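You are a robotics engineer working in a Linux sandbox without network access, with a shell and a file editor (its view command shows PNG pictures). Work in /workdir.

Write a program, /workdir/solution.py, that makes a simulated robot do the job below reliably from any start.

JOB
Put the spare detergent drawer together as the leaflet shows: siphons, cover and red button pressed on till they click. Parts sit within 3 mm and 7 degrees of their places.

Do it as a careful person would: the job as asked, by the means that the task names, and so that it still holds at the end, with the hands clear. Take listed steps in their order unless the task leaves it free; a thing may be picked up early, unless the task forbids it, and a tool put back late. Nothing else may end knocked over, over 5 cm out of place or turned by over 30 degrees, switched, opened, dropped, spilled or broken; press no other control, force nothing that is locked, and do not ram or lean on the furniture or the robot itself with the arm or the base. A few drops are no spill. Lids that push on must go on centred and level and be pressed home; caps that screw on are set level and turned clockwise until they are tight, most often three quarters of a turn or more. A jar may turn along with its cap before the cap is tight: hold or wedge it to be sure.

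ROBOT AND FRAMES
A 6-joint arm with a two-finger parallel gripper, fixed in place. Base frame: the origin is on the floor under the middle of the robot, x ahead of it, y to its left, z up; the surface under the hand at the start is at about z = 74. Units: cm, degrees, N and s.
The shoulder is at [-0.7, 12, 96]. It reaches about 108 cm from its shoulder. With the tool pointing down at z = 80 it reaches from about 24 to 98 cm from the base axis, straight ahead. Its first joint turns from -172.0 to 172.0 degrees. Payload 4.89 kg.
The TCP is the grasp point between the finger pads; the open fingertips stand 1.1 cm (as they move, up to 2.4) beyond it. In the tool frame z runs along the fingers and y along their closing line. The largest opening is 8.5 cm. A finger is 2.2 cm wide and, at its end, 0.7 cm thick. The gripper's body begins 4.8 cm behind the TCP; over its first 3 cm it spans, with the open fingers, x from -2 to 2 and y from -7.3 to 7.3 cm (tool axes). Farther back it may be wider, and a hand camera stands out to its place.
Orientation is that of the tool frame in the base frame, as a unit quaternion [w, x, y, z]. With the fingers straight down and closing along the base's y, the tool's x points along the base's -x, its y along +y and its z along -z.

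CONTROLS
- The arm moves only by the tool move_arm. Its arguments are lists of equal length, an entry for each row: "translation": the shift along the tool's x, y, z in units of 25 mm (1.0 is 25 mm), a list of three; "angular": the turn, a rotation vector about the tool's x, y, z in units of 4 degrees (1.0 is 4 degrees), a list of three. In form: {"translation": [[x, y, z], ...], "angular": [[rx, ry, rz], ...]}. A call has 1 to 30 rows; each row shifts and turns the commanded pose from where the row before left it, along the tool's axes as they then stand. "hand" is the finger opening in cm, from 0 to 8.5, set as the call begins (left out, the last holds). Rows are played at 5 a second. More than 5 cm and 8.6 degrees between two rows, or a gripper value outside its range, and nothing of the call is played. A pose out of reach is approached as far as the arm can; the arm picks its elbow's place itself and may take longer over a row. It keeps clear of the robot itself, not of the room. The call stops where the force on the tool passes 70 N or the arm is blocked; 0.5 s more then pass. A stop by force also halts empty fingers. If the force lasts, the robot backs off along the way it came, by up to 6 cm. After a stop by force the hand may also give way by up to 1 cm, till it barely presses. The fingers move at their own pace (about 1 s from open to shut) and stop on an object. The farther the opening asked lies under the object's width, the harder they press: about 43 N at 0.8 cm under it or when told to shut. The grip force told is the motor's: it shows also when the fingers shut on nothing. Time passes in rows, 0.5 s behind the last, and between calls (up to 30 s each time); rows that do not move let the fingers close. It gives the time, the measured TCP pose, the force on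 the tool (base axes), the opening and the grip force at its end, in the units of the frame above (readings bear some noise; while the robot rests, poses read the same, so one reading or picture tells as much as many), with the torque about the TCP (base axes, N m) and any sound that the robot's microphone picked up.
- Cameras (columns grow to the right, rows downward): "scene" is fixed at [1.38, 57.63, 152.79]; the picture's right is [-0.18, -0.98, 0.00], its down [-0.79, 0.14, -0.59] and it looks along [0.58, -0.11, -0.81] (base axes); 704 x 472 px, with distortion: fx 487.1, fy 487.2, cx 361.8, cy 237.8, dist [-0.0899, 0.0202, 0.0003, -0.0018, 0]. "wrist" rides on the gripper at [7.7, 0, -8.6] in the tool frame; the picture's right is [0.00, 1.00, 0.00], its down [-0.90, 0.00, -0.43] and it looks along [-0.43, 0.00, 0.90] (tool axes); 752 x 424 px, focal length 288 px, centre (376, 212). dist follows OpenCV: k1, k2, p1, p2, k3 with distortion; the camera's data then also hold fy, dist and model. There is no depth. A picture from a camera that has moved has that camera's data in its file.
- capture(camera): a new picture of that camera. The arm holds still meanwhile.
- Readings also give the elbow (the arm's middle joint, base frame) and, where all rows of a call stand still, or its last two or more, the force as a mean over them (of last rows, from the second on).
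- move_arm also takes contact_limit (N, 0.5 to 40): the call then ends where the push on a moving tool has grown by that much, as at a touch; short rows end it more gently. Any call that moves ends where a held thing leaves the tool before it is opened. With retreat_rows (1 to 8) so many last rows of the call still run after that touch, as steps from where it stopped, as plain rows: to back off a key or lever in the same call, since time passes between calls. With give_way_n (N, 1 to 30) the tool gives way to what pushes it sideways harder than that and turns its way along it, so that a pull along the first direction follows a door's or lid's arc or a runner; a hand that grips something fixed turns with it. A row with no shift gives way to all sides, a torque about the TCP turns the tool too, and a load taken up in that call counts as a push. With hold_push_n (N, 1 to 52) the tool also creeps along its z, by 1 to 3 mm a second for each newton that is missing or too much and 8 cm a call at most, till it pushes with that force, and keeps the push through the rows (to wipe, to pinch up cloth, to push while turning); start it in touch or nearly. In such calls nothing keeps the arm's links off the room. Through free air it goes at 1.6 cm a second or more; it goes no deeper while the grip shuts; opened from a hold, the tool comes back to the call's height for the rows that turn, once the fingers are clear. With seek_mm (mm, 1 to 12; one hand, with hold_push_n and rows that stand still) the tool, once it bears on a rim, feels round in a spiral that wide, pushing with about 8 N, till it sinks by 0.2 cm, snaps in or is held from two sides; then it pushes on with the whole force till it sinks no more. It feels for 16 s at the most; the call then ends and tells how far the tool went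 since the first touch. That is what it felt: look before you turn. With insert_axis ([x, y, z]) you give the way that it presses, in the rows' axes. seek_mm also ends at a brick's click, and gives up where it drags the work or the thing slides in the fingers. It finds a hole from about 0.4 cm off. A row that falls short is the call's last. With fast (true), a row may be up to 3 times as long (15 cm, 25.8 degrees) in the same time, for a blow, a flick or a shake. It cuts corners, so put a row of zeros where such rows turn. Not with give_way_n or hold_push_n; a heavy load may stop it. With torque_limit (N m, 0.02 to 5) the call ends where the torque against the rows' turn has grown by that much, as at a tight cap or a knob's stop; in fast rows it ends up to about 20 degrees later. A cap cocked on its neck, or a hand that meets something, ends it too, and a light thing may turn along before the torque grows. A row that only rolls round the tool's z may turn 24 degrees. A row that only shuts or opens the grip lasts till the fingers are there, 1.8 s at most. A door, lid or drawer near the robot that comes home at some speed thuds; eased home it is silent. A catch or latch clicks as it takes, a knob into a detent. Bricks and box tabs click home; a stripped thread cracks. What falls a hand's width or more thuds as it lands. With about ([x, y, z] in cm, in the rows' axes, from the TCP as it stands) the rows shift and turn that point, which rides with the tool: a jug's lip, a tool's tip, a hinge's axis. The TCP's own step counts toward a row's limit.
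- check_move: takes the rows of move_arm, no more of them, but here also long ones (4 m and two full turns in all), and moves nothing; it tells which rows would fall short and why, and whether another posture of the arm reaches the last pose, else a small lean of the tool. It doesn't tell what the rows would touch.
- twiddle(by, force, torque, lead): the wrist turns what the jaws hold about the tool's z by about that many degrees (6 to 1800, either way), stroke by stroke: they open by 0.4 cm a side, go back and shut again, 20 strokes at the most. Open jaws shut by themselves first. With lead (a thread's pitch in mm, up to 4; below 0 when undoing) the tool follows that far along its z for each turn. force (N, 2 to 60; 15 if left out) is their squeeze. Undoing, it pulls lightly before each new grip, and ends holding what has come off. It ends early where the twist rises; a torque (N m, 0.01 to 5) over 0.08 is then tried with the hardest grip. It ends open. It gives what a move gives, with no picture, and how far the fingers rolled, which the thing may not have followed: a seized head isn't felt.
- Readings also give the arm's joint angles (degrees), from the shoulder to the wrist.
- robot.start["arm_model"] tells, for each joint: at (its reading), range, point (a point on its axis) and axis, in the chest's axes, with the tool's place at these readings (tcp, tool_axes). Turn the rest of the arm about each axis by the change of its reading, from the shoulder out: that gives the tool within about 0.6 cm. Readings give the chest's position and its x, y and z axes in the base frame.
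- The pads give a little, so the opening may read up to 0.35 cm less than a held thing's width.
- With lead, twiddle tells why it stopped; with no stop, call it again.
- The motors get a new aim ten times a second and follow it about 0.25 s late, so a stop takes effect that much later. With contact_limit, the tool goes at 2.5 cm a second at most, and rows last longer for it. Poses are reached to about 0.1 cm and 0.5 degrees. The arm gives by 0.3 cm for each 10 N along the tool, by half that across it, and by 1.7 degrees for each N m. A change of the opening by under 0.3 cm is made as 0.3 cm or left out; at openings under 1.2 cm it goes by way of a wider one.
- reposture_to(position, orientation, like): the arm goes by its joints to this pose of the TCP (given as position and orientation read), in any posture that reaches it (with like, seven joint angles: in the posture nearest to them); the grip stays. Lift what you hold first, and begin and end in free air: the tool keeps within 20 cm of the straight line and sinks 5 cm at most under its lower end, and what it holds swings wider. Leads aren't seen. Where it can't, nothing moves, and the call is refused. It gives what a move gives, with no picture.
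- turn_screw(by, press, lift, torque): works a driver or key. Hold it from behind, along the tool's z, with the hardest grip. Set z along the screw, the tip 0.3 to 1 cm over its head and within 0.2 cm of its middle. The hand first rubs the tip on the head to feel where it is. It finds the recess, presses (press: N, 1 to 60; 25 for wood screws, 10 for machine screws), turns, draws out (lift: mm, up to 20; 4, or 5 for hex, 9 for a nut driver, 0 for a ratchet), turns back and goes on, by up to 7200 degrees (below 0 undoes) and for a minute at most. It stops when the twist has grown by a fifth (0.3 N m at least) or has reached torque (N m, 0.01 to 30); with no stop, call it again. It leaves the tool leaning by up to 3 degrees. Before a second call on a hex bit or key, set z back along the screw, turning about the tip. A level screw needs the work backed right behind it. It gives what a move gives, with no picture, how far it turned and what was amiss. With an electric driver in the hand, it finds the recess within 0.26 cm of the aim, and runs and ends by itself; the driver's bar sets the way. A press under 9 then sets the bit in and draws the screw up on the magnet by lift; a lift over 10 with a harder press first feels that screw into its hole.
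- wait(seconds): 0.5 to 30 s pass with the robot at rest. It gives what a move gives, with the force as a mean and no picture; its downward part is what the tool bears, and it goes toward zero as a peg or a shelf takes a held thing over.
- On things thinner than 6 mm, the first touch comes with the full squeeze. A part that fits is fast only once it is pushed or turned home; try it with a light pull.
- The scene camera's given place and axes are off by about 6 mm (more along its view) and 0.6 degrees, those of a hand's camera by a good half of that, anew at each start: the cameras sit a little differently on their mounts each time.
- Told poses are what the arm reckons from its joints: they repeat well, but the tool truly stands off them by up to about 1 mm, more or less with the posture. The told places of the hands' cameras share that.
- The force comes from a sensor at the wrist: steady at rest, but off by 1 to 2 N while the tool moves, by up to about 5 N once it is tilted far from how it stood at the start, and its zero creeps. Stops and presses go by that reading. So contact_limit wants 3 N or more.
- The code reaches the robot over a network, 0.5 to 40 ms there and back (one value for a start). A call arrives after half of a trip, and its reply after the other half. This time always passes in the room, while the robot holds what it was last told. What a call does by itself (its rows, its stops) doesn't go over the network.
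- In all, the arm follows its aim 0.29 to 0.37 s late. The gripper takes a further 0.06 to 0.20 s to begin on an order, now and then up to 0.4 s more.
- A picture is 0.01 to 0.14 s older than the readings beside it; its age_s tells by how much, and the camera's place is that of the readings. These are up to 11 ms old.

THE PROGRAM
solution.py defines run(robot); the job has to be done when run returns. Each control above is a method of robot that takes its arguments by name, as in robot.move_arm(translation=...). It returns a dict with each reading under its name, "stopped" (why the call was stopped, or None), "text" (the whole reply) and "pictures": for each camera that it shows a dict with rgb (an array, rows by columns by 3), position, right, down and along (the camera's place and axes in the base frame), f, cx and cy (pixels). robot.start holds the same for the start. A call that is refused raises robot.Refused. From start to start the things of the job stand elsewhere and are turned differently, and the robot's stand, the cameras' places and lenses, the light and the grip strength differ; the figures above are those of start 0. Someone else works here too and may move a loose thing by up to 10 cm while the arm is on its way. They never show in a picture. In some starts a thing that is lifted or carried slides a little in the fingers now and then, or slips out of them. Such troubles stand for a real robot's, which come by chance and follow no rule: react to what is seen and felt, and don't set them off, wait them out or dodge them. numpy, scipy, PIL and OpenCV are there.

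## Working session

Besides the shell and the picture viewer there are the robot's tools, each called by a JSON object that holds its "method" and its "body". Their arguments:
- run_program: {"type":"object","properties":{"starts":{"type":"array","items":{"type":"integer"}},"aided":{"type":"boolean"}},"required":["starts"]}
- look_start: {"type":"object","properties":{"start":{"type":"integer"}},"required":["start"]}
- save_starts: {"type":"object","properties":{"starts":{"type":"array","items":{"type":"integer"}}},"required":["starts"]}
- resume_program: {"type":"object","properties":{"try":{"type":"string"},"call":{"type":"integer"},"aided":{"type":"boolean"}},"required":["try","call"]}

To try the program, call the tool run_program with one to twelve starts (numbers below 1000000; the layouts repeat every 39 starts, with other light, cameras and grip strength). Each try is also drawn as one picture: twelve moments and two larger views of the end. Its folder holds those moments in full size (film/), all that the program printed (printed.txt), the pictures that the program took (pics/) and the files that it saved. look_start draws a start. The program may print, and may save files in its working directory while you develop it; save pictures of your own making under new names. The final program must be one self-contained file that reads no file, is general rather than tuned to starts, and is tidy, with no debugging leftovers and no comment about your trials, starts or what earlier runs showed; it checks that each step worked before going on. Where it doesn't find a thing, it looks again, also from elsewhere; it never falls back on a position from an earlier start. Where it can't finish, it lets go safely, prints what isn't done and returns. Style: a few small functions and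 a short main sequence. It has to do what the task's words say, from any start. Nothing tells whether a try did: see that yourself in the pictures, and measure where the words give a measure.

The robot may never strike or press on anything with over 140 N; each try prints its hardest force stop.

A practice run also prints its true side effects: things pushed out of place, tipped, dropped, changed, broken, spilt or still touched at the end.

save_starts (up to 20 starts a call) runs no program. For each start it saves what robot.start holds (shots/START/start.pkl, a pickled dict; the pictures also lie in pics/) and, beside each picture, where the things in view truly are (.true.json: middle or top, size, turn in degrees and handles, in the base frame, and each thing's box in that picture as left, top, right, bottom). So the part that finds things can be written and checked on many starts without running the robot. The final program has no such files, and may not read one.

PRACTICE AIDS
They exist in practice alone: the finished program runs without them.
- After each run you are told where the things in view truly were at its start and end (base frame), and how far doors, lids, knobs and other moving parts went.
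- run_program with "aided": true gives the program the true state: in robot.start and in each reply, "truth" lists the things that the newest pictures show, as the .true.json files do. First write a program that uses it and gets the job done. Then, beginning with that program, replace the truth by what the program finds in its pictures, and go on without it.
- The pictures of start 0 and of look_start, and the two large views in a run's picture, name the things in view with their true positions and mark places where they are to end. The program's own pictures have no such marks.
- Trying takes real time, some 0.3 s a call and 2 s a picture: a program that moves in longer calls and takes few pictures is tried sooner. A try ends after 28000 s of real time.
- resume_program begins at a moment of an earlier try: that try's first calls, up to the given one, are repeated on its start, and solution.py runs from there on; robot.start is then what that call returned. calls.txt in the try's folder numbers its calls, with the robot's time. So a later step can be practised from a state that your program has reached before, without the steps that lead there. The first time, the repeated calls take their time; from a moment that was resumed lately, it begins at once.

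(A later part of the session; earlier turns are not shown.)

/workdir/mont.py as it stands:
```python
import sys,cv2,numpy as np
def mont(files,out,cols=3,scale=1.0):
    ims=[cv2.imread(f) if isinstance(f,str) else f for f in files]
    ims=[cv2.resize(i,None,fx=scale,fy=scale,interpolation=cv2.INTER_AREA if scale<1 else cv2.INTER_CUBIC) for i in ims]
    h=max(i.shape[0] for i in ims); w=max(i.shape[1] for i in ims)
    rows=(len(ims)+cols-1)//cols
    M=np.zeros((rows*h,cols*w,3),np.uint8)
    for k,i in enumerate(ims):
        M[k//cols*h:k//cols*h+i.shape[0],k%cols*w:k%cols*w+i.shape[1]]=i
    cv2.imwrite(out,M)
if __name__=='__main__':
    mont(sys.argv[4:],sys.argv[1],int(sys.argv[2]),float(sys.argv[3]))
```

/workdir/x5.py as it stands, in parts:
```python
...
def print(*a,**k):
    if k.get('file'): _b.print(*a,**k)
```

View /workdir/tmp/a.png

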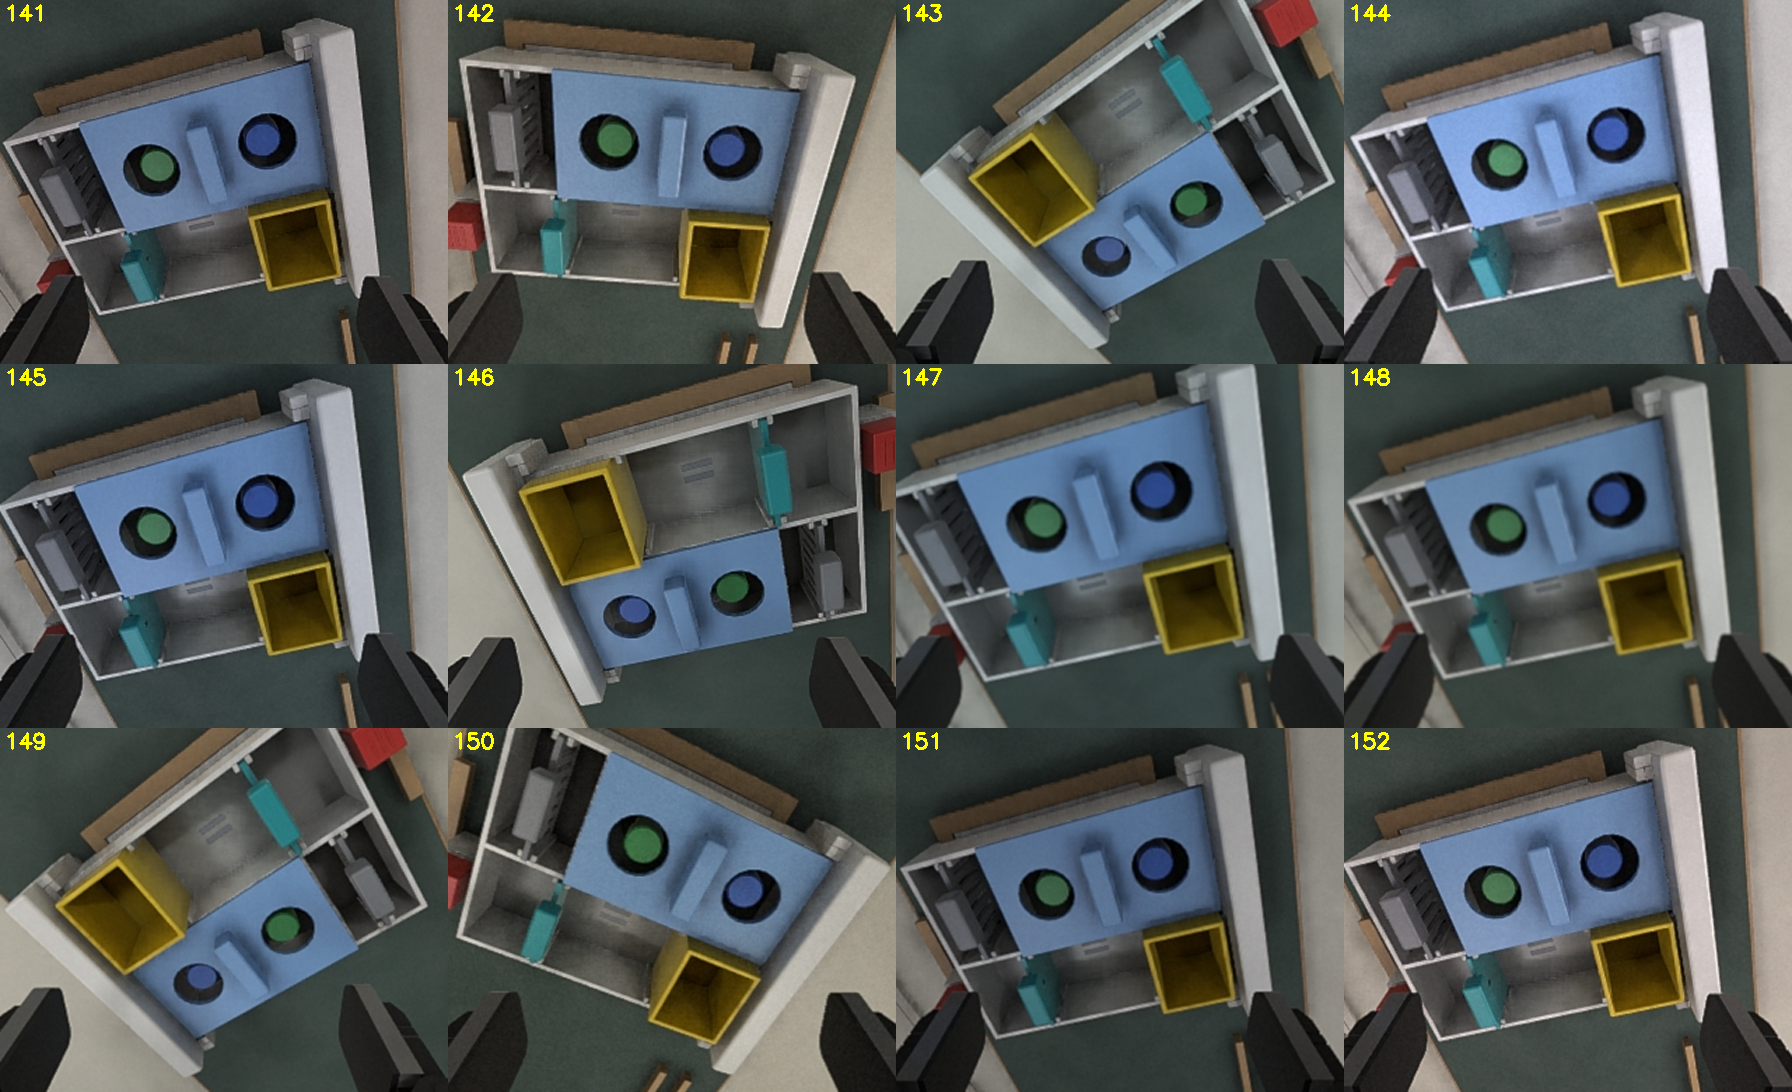

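View /workdir/runs/030_start148/film.png

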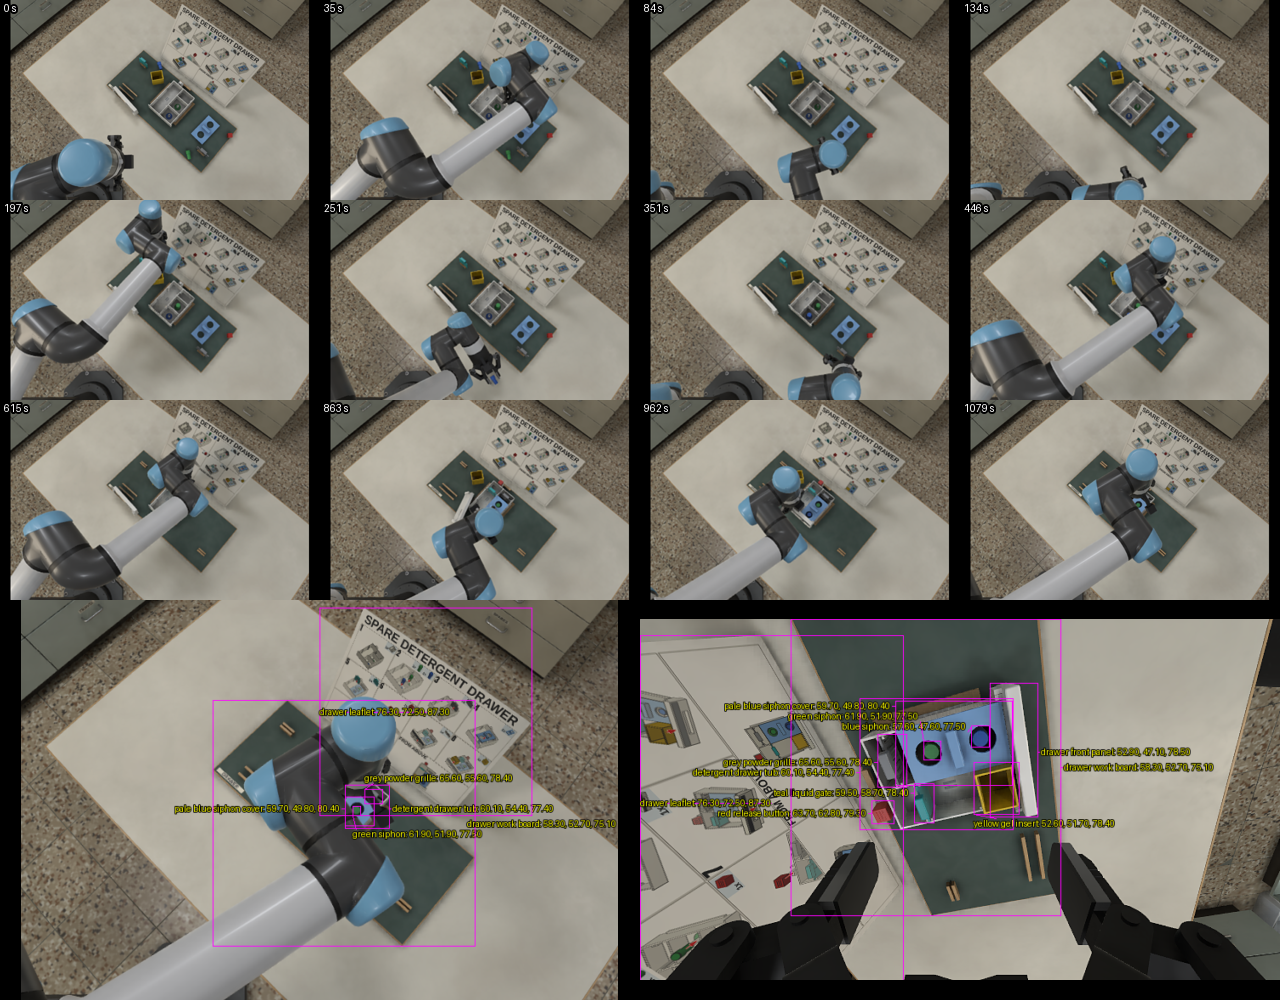

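{"method": "run_program", "body": {"starts": [153,154,155,156,157,158,159,160,161,162,163,171]}}

```text
start 153: the program ran to its end; ended at 710 s after 328 calls; force stops 0; side effects: none; picture: runs/031_start153/film.png
truly, at the start (base frame, cm): teal liquid gate middle [53.1, 68.0, 78.0], turned -45.0 degrees; grey powder grille middle [78.5, 23.4, 78.0], turned -45.0 degrees; yellow gel insert middle [61.1, 59.9, 78.0], turned -28.0 degrees; drawer front panel middle [47.7, 47.3, 78.4], turned -138.0 degrees; blue siphon middle [56.9, 54.5, 76.0], turned -147.0 degrees; green siphon middle [59.2, 27.3, 74.9], turned 22.0 degrees; pale blue siphon cover middle [78.6, 36.5, 76.3], turned -174.0 degrees; red release button middle [83.4, 27.8, 76.3], turned -89.0 degrees
truly, at the end (base frame, cm): teal liquid gate middle [66.6, 51.8, 78.4], turned -45.0 degrees; grey powder grille middle [72.7, 48.6, 78.4], turned -46.0 degrees; yellow gel insert middle [59.6, 44.8, 78.4], turned -45.0 degrees; drawer front panel middle [59.8, 40.2, 78.5], turned -45.0 degrees; blue siphon middle [64.6, 40.6, 77.5], turned 121.0 degrees; green siphon middle [68.9, 44.9, 77.5], turned 106.0 degrees; pale blue siphon cover middle [66.8, 42.8, 80.4], turned 135.0 degrees; red release button middle [70.8, 55.8, 79.3], turned -46.0 degrees; detergent drawer tub middle [67.1, 47.4, 77.4], turned -45.0 degrees; drawer work board middle [65.4, 45.6, 75.1], turned -45.0 degrees; drawer leaflet middle [86.2, 63.0, 87.3], turned -46.0 degrees
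red button: the red button has moved; trying again
The drawer is put together.

start 154: the program ran to its end; ended at 1118 s after 480 calls; force stops 0; side effects: none; picture: runs/031_start154/film.png
truly, at the start (base frame, cm): teal liquid gate middle [53.1, 68.0, 78.0], turned -45.0 degrees; grey powder grille middle [78.6, 23.4, 78.0], turned -45.0 degrees; yellow gel insert middle [54.9, 55.0, 78.0], turned 27.0 degrees; drawer front panel middle [36.1, 47.4, 75.8], turned -72.0 degrees; blue siphon middle [63.5, 65.0, 76.0], turned -126.0 degrees; green siphon middle [50.2, 38.3, 74.9], turned -129.0 degrees; pale blue siphon cover middle [79.5, 38.1, 76.3], turned -49.0 degrees; red release button middle [85.9, 29.8, 76.3], turned -39.0 degrees; detergent drawer tub middle [67.1, 47.3, 77.4], turned -45.0 degrees; drawer work board middle [65.4, 45.6, 75.1], turned -45.0 degrees
truly, at the end (base frame, cm): teal liquid gate middle [66.6, 51.7, 78.4], turned 135.0 degrees; grey powder grille middle [72.7, 48.6, 78.4], turned -45.0 degrees; yellow gel insert middle [59.7, 44.7, 78.4], turned -45.0 degrees; drawer front panel middle [60.0, 40.0, 78.5], turned -45.0 degrees; blue siphon middle [64.6, 40.5, 77.5], turned 3.0 degrees; green siphon middle [68.9, 44.9, 77.5], turned 166.0 degrees; pale blue siphon cover middle [66.8, 42.7, 80.4], turned -45.0 degrees; red release button middle [70.8, 55.8, 79.3], turned -45.0 degrees; detergent drawer tub middle [67.1, 47.3, 77.4], turned -45.0 degrees; drawer work board middle [65.4, 45.6, 75.1], turned -45.0 degrees; drawer leaflet middle [78.5, 69.4, 87.3], turned -44.0 degrees
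green siphon: stopped in row 5: the held thing left the tool; the commanded pose is now the measured one; trying again
teal gate: stopped in row 4: the held thing left the tool; the commanded pose is now the measured one; trying again
front panel: stopped in row 17: the held thing left the tool; the commanded pose is now the measured one; trying again
front panel: stopped in row 12: the held thing left the tool; the commanded pose is now the measured one; trying again
The drawer is put together.

start 155: the program ran to its end; ended at 715 s after 340 calls; force stops 0; side effects: none; picture: runs/031_start155/film.png
truly, at the start (base frame, cm): teal liquid gate middle [56.6, 57.4, 78.0], turned -45.0 degrees; grey powder grille middle [82.1, 12.8, 78.0], turned -45.0 degrees; yellow gel insert middle [61.4, 49.7, 78.0], turned 73.0 degrees; drawer front panel middle [39.9, 43.7, 77.3], turned -51.0 degrees; blue siphon middle [55.9, 44.0, 76.0], turned -29.0 degrees; green siphon middle [72.8, 7.1, 74.9], turned -126.0 degrees; pale blue siphon cover middle [85.8, 30.7, 76.3], turned -139.0 degrees; red release button middle [89.3, 14.8, 76.3], turned 115.0 degrees
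truly, at the end (base frame, cm): teal liquid gate middle [70.2, 41.1, 78.4], turned -45.0 degrees; grey powder grille middle [76.2, 38.0, 78.4], turned -45.0 degrees; yellow gel insert middle [63.1, 34.2, 78.4], turned 135.0 degrees; drawer front panel middle [63.4, 29.6, 78.5], turned -45.0 degrees; blue siphon middle [68.1, 30.0, 77.5], turned -61.0 degrees; green siphon middle [72.5, 34.3, 77.5], turned -73.0 degrees; pale blue siphon cover middle [70.3, 32.1, 80.4], turned -45.0 degrees; red release button middle [74.3, 45.2, 79.3], turned 135.0 degrees; detergent drawer tub middle [70.7, 36.7, 77.4], turned -45.0 degrees; drawer work board middle [68.9, 35.0, 75.1], turned -45.0 degrees; drawer leaflet middle [87.5, 54.6, 87.3], turned -41.0 degrees
The drawer is put together.

start 156: the program ran to its end; ended at 868 s after 376 calls; force stops 0; side effects: none; picture: runs/031_start156/film.png
truly, at the start (base frame, cm): teal liquid gate middle [42.5, 71.5, 78.0], turned -45.0 degrees; grey powder grille middle [68.0, 26.9, 78.0], turned -45.0 degrees; yellow gel insert middle [40.7, 64.1, 78.0], turned -138.0 degrees; drawer front panel middle [29.5, 48.6, 77.9], turned -168.0 degrees; blue siphon middle [43.5, 59.0, 77.0], turned -45.0 degrees; green siphon middle [48.6, 32.1, 74.9], turned 5.0 degrees; pale blue siphon cover middle [67.3, 39.7, 76.3], turned 63.0 degrees; red release button middle [81.0, 41.7, 76.3], turned -73.0 degrees
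truly, at the end (base frame, cm): teal liquid gate middle [56.1, 55.2, 78.4], turned -45.0 degrees; grey powder grille middle [62.1, 52.1, 78.4], turned -45.0 degrees; yellow gel insert middle [49.0, 48.2, 78.4], turned 135.0 degrees; drawer front panel middle [49.3, 43.6, 78.5], turned -45.0 degrees; blue siphon middle [54.0, 44.1, 77.5], turned -120.0 degrees; green siphon middle [58.3, 48.4, 77.5], turned -105.0 degrees; pale blue siphon cover middle [56.2, 46.2, 80.4], turned 135.0 degrees; red release button middle [60.2, 59.3, 79.3], turned -45.0 degrees; detergent drawer tub middle [56.5, 50.8, 77.4], turned -45.0 degrees; drawer work board middle [54.8, 49.1, 75.1], turned -45.0 degrees; drawer leaflet middle [73.4, 69.2, 87.3], turned -50.0 degrees
green siphon: stopped in row 14: the held thing left the tool; the commanded pose is now the measured one; trying again
grey grille: stopped in row 5: the held thing left the tool; the commanded pose is now the measured one; trying again
The drawer is put together.

start 157: the program ran to its end; ended at 734 s after 331 calls; force stops 0; side effects: none; picture: runs/031_start157/film.png
truly, at the start (base frame, cm): teal liquid gate middle [49.6, 57.3, 78.0], turned -45.0 degrees; grey powder grille middle [75.0, 12.8, 78.0], turned -45.0 degrees; yellow gel insert middle [57.9, 48.3, 78.0], turned 108.0 degrees; drawer front panel middle [37.5, 33.6, 77.3], turned 129.0 degrees; blue siphon middle [48.4, 46.9, 76.0], turned -176.0 degrees; green siphon middle [64.8, 15.7, 76.0], turned 19.0 degrees; pale blue siphon cover middle [69.9, 24.0, 76.3], turned 123.0 degrees; red release button middle [80.8, 20.2, 76.3], turned -162.0 degrees
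truly, at the end (base frame, cm): teal liquid gate middle [63.1, 41.0, 78.4], turned -45.0 degrees; grey powder grille middle [69.2, 38.0, 78.4], turned -45.0 degrees; yellow gel insert middle [56.1, 34.1, 78.4], turned 135.0 degrees; drawer front panel middle [56.4, 29.5, 78.5], turned -45.0 degrees; blue siphon middle [61.1, 29.9, 77.5], turned -134.0 degrees; green siphon middle [65.4, 34.3, 77.5], turned -165.0 degrees; pale blue siphon cover middle [63.2, 32.1, 80.4], turned 135.0 degrees; red release button middle [67.2, 45.1, 79.3], turned 135.0 degrees; detergent drawer tub middle [63.6, 36.7, 77.4], turned -45.0 degrees; drawer work board middle [61.9, 35.0, 75.1], turned -45.0 degrees; drawer leaflet middle [82.5, 52.7, 87.3], turned -40.0 degrees
The drawer is put together.

start 158: the program ran to its end; ended at 902 s after 404 calls; force stops 0; side effects: none; picture: runs/031_start158/film.png
truly, at the start (base frame, cm): teal liquid gate middle [46.0, 68.0, 78.0], turned -45.0 degrees; grey powder grille middle [71.5, 23.4, 78.0], turned -45.0 degrees; yellow gel insert middle [54.4, 63.8, 78.0], turned 114.0 degrees; drawer front panel middle [28.3, 47.8, 75.2], turned 148.0 degrees; blue siphon middle [46.3, 62.8, 76.0], turned 15.0 degrees; green siphon middle [50.2, 36.3, 76.0], turned 38.0 degrees; pale blue siphon cover middle [73.2, 37.1, 76.3], turned -45.0 degrees; red release button middle [92.3, 31.2, 75.0], turned -118.0 degrees; detergent drawer tub middle [60.1, 47.3, 77.4], turned -45.0 degrees; drawer work board middle [58.3, 45.6, 75.1], turned -45.0 degrees
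truly, at the end (base frame, cm): teal liquid gate middle [59.6, 51.7, 78.4], turned -45.0 degrees; grey powder grille middle [65.6, 48.6, 78.4], turned -45.0 degrees; yellow gel insert middle [52.6, 44.7, 78.4], turned 135.0 degrees; drawer front panel middle [52.9, 40.1, 78.5], turned -45.0 degrees; blue siphon middle [57.5, 40.6, 77.5], turned 74.0 degrees; green siphon middle [61.9, 44.9, 77.5], turned 164.0 degrees; pale blue siphon cover middle [59.7, 42.7, 80.4], turned -45.0 degrees; red release button middle [63.7, 55.8, 79.3], turned 135.0 degrees; detergent drawer tub middle [60.1, 47.3, 77.4], turned -45.0 degrees; drawer work board middle [58.3, 45.6, 75.1], turned -45.0 degrees; drawer leaflet middle [74.9, 66.2, 87.3], turned -44.0 degrees
The drawer is put together.

start 159: the program ran to its end; ended at 717 s after 330 calls; force stops 0; side effects: none; picture: runs/031_start159/film.png
truly, at the start (base frame, cm): teal liquid gate middle [56.6, 57.3, 78.0], turned -45.0 degrees; grey powder grille middle [82.1, 12.8, 78.0], turned -45.0 degrees; yellow gel insert middle [64.8, 51.4, 78.0], turned 82.0 degrees; drawer front panel middle [43.1, 36.1, 78.0], turned 87.0 degrees; blue siphon middle [62.7, 43.5, 76.0], turned -77.0 degrees; green siphon middle [76.4, 14.9, 76.0], turned -56.0 degrees; pale blue siphon cover middle [83.8, 26.5, 76.3], turned -45.0 degrees; red release button middle [87.0, 15.3, 76.3], turned 49.0 degrees
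truly, at the end (base frame, cm): teal liquid gate middle [70.2, 41.0, 78.4], turned -45.0 degrees; grey powder grille middle [76.2, 38.1, 78.4], turned -45.0 degrees; yellow gel insert middle [63.2, 34.1, 78.4], turned 135.0 degrees; drawer front panel middle [63.4, 29.5, 78.5], turned -45.0 degrees; blue siphon middle [68.1, 30.0, 77.5], turned -47.0 degrees; green siphon middle [72.4, 34.3, 77.5], turned -166.0 degrees; pale blue siphon cover middle [70.3, 32.1, 80.4], turned -45.0 degrees; red release button middle [74.3, 45.2, 79.3], turned 135.0 degrees; detergent drawer tub middle [70.6, 36.7, 77.4], turned -45.0 degrees; drawer work board middle [68.9, 35.0, 75.1], turned -45.0 degrees; drawer leaflet middle [86.7, 54.9, 87.3], turned -41.0 degrees
The drawer is put together.

start 160: the program ran to its end; ended at 851 s after 396 calls; force stops 0; side effects: none; picture: runs/031_start160/film.png
truly, at the start (base frame, cm): teal liquid gate middle [49.6, 71.5, 78.0], turned -45.0 degrees; grey powder grille middle [75.0, 26.9, 78.0], turned -45.0 degrees; yellow gel insert middle [54.9, 60.9, 78.0], turned -19.0 degrees; drawer front panel middle [32.1, 52.1, 75.2], turned -38.0 degrees; blue siphon middle [51.8, 55.4, 76.0], turned -130.0 degrees; green siphon middle [67.2, 29.1, 76.0], turned 122.0 degrees; pale blue siphon cover middle [75.9, 39.0, 76.3], turned -154.0 degrees; red release button middle [68.4, 34.8, 76.3], turned -171.0 degrees
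truly, at the end (base frame, cm): teal liquid gate middle [63.1, 55.2, 78.4], turned -45.0 degrees; grey powder grille middle [69.2, 52.1, 78.4], turned -45.0 degrees; yellow gel insert middle [56.1, 48.4, 78.4], turned -45.0 degrees; drawer front panel middle [56.3, 43.7, 78.5], turned -45.0 degrees; blue siphon middle [61.0, 44.1, 77.5], turned -168.0 degrees; green siphon middle [65.4, 48.4, 77.5], turned -90.0 degrees; pale blue siphon cover middle [63.2, 46.3, 80.4], turned 135.0 degrees; red release button middle [67.2, 59.3, 79.3], turned 135.0 degrees; detergent drawer tub middle [63.6, 50.9, 77.4], turned -45.0 degrees; drawer work board middle [61.9, 49.1, 75.1], turned -45.0 degrees; drawer leaflet middle [77.5, 73.7, 87.3], turned -43.0 degrees
green siphon: stopped in row 6: the held thing left the tool; the commanded pose is now the measured one; trying again
The drawer is put together.

start 161: the program ran to its end; ended at 817 s after 365 calls; force stops 0; side effects: none; picture: runs/031_start161/film.png
truly, at the start (base frame, cm): teal liquid gate middle [42.5, 71.5, 78.0], turned -45.0 degrees; grey powder grille middle [68.0, 26.9, 78.0], turned -45.0 degrees; yellow gel insert middle [41.9, 63.1, 78.0], turned -59.0 degrees; drawer front panel middle [34.9, 57.6, 78.4], turned -45.0 degrees; blue siphon middle [53.5, 62.9, 76.0], turned 110.0 degrees; green siphon middle [52.6, 30.7, 75.5], turned -99.0 degrees; pale blue siphon cover middle [65.0, 39.5, 76.3], turned 151.0 degrees; red release button middle [76.1, 32.2, 76.3], turned 8.0 degrees; detergent drawer tub middle [56.5, 50.9, 77.4], turned -45.0 degrees; drawer work board middle [54.8, 49.1, 75.1], turned -45.0 degrees; drawer leaflet middle [75.2, 66.9, 87.3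], turned -49.0 degrees
truly, at the end (base frame, cm): teal liquid gate middle [56.1, 55.2, 78.4], turned -45.0 degrees; grey powder grille middle [62.2, 52.2, 78.4], turned -45.0 degrees; yellow gel insert middle [49.1, 48.3, 78.4], turned -45.0 degrees; drawer front panel middle [49.4, 43.6, 78.5], turned -45.0 degrees; blue siphon middle [54.1, 44.1, 77.5], turned -150.0 degrees; green siphon middle [58.4, 48.4, 77.5], turned 29.0 degrees; pale blue siphon cover middle [56.3, 46.3, 80.4], turned 135.0 degrees; red release button middle [60.2, 59.3, 79.3], turned -45.0 degrees; detergent drawer tub middle [56.6, 50.9, 77.4], turned -45.0 degrees; drawer work board middle [54.8, 49.1, 75.1], turned -45.0 degrees; drawer leaflet middle [75.2, 66.9, 87.3], turned -49.0 degrees
grey grille: stopped in row 7: the held thing left the tool; the commanded pose is now the measured one; trying again
The drawer is put together.

start 162: the program ran to its end; ended at 755 s after 356 calls; force stops 0; side effects: none; picture: runs/031_start162/film.png
truly, at the start (base frame, cm): teal liquid gate middle [53.1, 75.0, 78.0], turned -45.0 degrees; grey powder grille middle [78.6, 30.5, 78.0], turned -45.0 degrees; yellow gel insert middle [60.7, 71.3, 78.0], turned 5.0 degrees; drawer front panel middle [50.8, 54.1, 78.4], turned -138.0 degrees; blue siphon middle [50.8, 61.8, 76.0], turned 146.0 degrees; green siphon middle [67.0, 25.1, 74.9], turned 77.0 degrees; pale blue siphon cover middle [80.3, 44.2, 76.3], turned -45.0 degrees; red release button middle [87.3, 41.8, 76.3], turned 51.0 degrees
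truly, at the end (base frame, cm): teal liquid gate middle [66.6, 58.7, 78.4], turned -45.0 degrees; grey powder grille middle [72.7, 55.6, 78.4], turned -45.0 degrees; yellow gel insert middle [59.6, 51.8, 78.4], turned -45.0 degrees; drawer front panel middle [59.9, 47.2, 78.5], turned -45.0 degrees; blue siphon middle [64.6, 47.7, 77.5], turned -31.0 degrees; green siphon middle [68.9, 52.0, 77.5], turned -69.0 degrees; pale blue siphon cover middle [66.8, 49.8, 80.4], turned -45.0 degrees; red release button middle [70.8, 62.8, 79.3], turned 135.0 degrees; detergent drawer tub middle [67.1, 54.4, 77.4], turned -45.0 degrees; drawer work board middle [65.4, 52.7, 75.1], turned -45.0 degrees; drawer leaflet middle [84.0, 73.4, 87.3], turned -46.0 degrees
green siphon: stopped in row 5: the held thing left the tool; the commanded pose is now the measured one; trying again
siphon cover: stopped in row 7: the held thing left the tool; the commanded pose is now the measured one; trying again
The drawer is put together.

start 163: the program ran to its end; ended at 768 s after 357 calls; force stops 0; side effects: none; picture: runs/031_start163/film.png
truly, at the start (base frame, cm): teal liquid gate middle [56.6, 71.5, 78.0], turned -45.0 degrees; grey powder grille middle [82.1, 26.9, 78.0], turned -45.0 degrees; yellow gel insert middle [65.6, 65.1, 78.0], turned -2.0 degrees; drawer front panel middle [38.2, 52.9, 75.8], turned -25.0 degrees; blue siphon middle [56.1, 58.4, 76.0], turned -180.0 degrees; green siphon middle [65.4, 36.8, 76.0], turned 105.0 degrees; pale blue siphon cover middle [86.8, 44.1, 76.3], turned -150.0 degrees; red release button middle [75.9, 34.2, 76.3], turned -99.0 degrees
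truly, at the end (base frame, cm): teal liquid gate middle [70.2, 55.2, 78.4], turned -45.0 degrees; grey powder grille middle [76.2, 52.1, 78.4], turned -45.0 degrees; yellow gel insert middle [63.2, 48.2, 78.4], turned -45.0 degrees; drawer front panel middle [63.5, 43.6, 78.5], turned -45.0 degrees; blue siphon middle [68.2, 44.1, 77.5], turned 152.0 degrees; green siphon middle [72.5, 48.4, 77.5], turned 33.0 degrees; pale blue siphon cover middle [70.3, 46.2, 80.4], turned -45.0 degrees; red release button middle [74.3, 59.3, 79.3], turned -45.0 degrees; detergent drawer tub middle [70.7, 50.8, 77.4], turned -45.0 degrees; drawer work board middle [69.0, 49.1, 75.1], turned -45.0 degrees; drawer leaflet middle [87.3, 70.5, 87.3], turned -43.0 degrees
The drawer is put together.

start 171: the program ran to its end; ended at 760 s after 352 calls; force stops 0; side effects: none; picture: runs/031_start171/film.png
truly, at the start (base frame, cm): teal liquid gate middle [46.0, 68.0, 78.0], turned -45.0 degrees; grey powder grille middle [71.5, 23.4, 78.0], turned -45.0 degrees; yellow gel insert middle [52.5, 58.9, 78.0], turned -54.0 degrees; drawer front panel middle [38.5, 54.0, 78.4], turned -45.0 degrees; blue siphon middle [72.2, 45.0, 76.0], turned -180.0 degrees; green siphon middle [59.8, 20.8, 74.9], turned -99.0 degrees; pale blue siphon cover middle [73.2, 37.1, 76.3], turned -45.0 degrees; red release button middle [84.1, 30.3, 76.3], turned -55.0 degrees; detergent drawer tub middle [60.1, 47.3, 77.4], turned -45.0 degrees; drawer work board middle [58.3, 45.6, 75.1], turned -45.0 degrees
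truly, at the end (base frame, cm): teal liquid gate middle [59.6, 51.7, 78.4], turned -46.0 degrees; grey powder grille middle [65.7, 48.6, 78.4], turned -45.0 degrees; yellow gel insert middle [52.6, 44.8, 78.4], turned -45.0 degrees; drawer front panel middle [52.8, 40.1, 78.5], turned -45.0 degrees; blue siphon middle [57.5, 40.6, 77.5], turned 12.0 degrees; green siphon middle [61.9, 44.9, 77.5], turned -141.0 degrees; pale blue siphon cover middle [59.7, 42.7, 80.4], turned -45.0 degrees; red release button middle [63.8, 55.8, 79.3], turned -45.0 degrees; detergent drawer tub middle [60.1, 47.3, 77.4], turned -45.0 degrees; drawer work board middle [58.3, 45.6, 75.1], turned -45.0 degrees; drawer leaflet middle [78.0, 62.8, 87.3], turned -44.0 degrees
The drawer is put together.
```

```bash
cd /workdir && md5sum solution.py runs/031_start171/solution.py runs/030_start141/solution.py && echo "slips: $(cat runs/03[01]*/printed.txt | grep -c 'left the tool') in $(grep -l 'left the tool' runs/03[01]*/printed.txt | wc -l) tries" && grep -H "trying again" runs/03[01]*/printed.txt | grep -v "left the tool" && grep -l "is put together" runs/03[01]*/printed.txt | wc -l && python - <<'E'
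import cv2,glob,numpy as np
from mont import mont
ims=[]
for r in sorted(glob.glob('runs/031*')):
    im=cv2.imread(sorted(glob.glob(r+'/pics/*_wrist.png'))[-1])[70:330,206:546].copy(); im=cv2.resize(im,None,fx=1.3,fy=1.3,interpolation=cv2.INTER_CUBIC)
    cv2.putText(im,r[-3:],(4,20),0,0.7,(0,255,255),2); ims.append(im)
mont(ims,'tmp/a.png',4,1)
T={153:'67.1 47.4 66.6 51.8 72.7 48.6 59.6 44.8 59.8 40.2 64.6 40.6 68.9 44.9 66.8 42.8 70.8 55.8',
154:'67.1 47.3 66.6 51.7 72.7 48.6 59.7 44.7 60.0 40.0 64.6 40.5 68.9 44.9 66.8 42.7 70.8 55.8',
155:'70.7 36.7 70.2 41.1 76.2 38.0 63.1 34.2 63.4 29.6 68.1 30.0 72.5 34.3 70.3 32.1 74.3 45.2',
156:'56.5 50.8 56.1 55.2 62.1 52.1 49.0 48.2 49.3 43.6 54.0 44.1 58.3 48.4 56.2 46.2 60.2 59.3',
157:'63.6 36.7 63.1 41.0 69.2 38.0 56.1 34.1 56.4 29.5 61.1 29.9 65.4 34.3 63.2 32.1 67.2 45.1',
158:'60.1 47.3 59.6 51.7 65.6 48.6 52.6 44.7 52.9 40.1 57.5 40.6 61.9 44.9 59.7 42.7 63.7 55.8',
159:'70.6 36.7 70.2 41.0 76.2 38.1 63.2 34.1 63.4 29.5 68.1 30.0 72.4 34.3 70.3 32.1 74.3 45.2',
160:'63.6 50.9 63.1 55.2 69.2 52.1 56.1 48.4 56.3 43.7 61.0 44.1 65.4 48.4 63.2 46.3 67.2 59.3',
161:'56.6 50.9 56.1 55.2 62.2 52.2 49.1 48.3 49.4 43.6 54.1 44.1 58.4 48.4 56.3 46.3 60.2 59.3',
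162:'67.1 54.4 66.6 58.7 72.7 55.6 59.6 51.8 59.9 47.2 64.6 47.7 68.9 52.0 66.8 49.8 70.8 62.8',
163:'70.7 50.8 70.2 55.2 76.2 52.1 63.2 48.2 63.5 43.6 68.2 44.1 72.5 48.4 70.3 46.2 74.3 59.3',
171:'60.1 47.3 59.6 51.7 65.7 48.6 52.6 44.8 52.8 40.1 57.5 40.6 61.9 44.9 59.7 42.7 63.8 55.8'}
seat=np.array([(-.5,4.35),(5.55,1.25),(-7.45,-2.65),(-7.2,-7.25),(-2.5,-6.75),(1.8,-2.45),(-.35,-4.65),(3.6,8.4)])
for s,t in T.items():
    p=np.array(t.split(),float).reshape(-1,2); print(s,'worst %.1f mm'%(10*np.linalg.norm(p[1:]-p[0]-seat,axis=1).max()),end='; ')
E
```

```text
910a70ab82287034b6f0e1b92caab618  solution.py
910a70ab82287034b6f0e1b92caab618  runs/031_start171/solution.py
910a70ab82287034b6f0e1b92caab618  runs/030_start141/solution.py
slips: 26 in 12 tries
runs/030_start141/printed.txt:siphon cover: the fingers missed the siphon cover; trying again
runs/030_start147/printed.txt:front panel: the fingers missed the front panel; trying again
runs/030_start148/printed.txt:front panel: the front panel is not to be seen; trying again
runs/030_start148/printed.txt:front panel: the front panel is not to be seen; trying again
runs/030_start150/printed.txt:siphon cover: the siphon cover has moved; trying again
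runs/031_start153/printed.txt:red button: the red button has moved; trying again
24
153 worst 1.1 mm; 154 worst 1.4 mm; 155 worst 2.1 mm; 156 worst 1.4 mm; 157 worst 0.7 mm; 158 worst 1.1 mm; 159 worst 1.6 mm; 160 worst 1.6 mm; 161 worst 0.7 mm; 162 worst 1.0 mm; 163 worst 1.0 mm; 171 worst 1.6 mm; 
```

View /workdir/tmp/a.png

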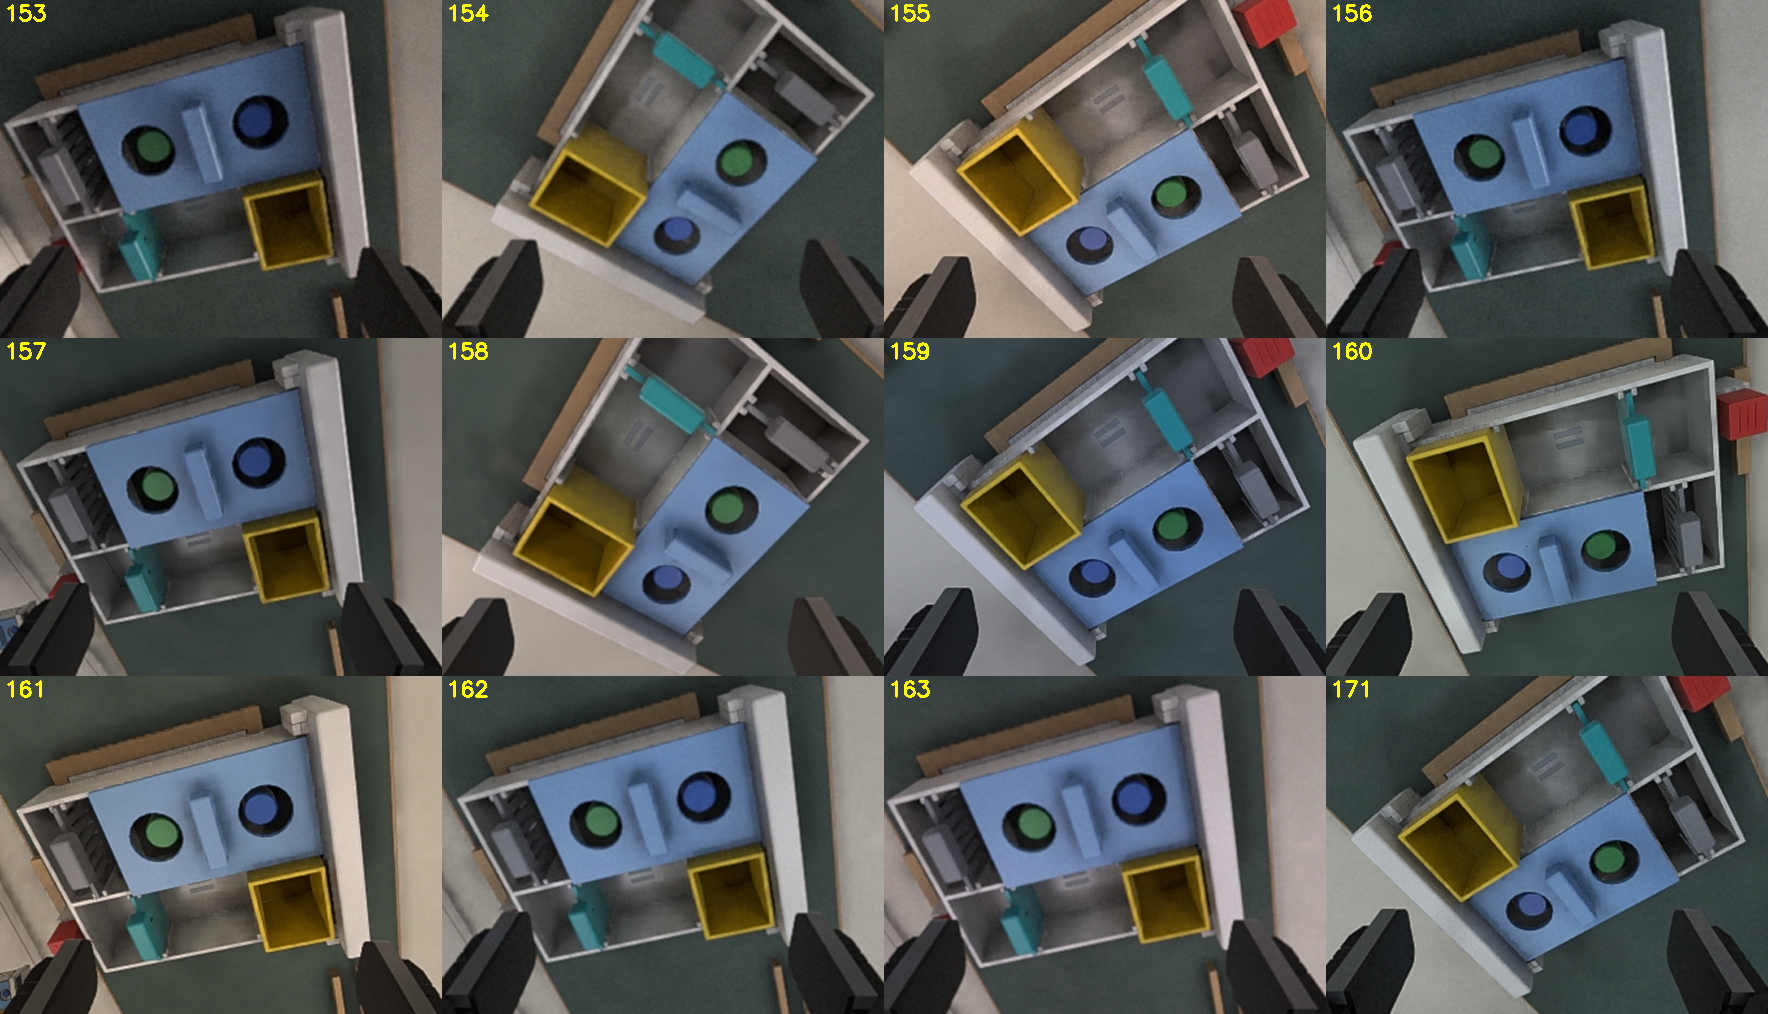

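```bash
cd /workdir && md5sum solution.py tmp/solution_030.py && python3 -c "import ast;ast.parse(open('solution.py').read());print('parses')" && wc -l solution.py && grep -nE "open\(|truth|pickle|imwrite|\.save\(|np\.load" solution.py || true
```

```text
910a70ab82287034b6f0e1b92caab618  solution.py
910a70ab82287034b6f0e1b92caab618  tmp/solution_030.py
parses
1767 solution.py
```

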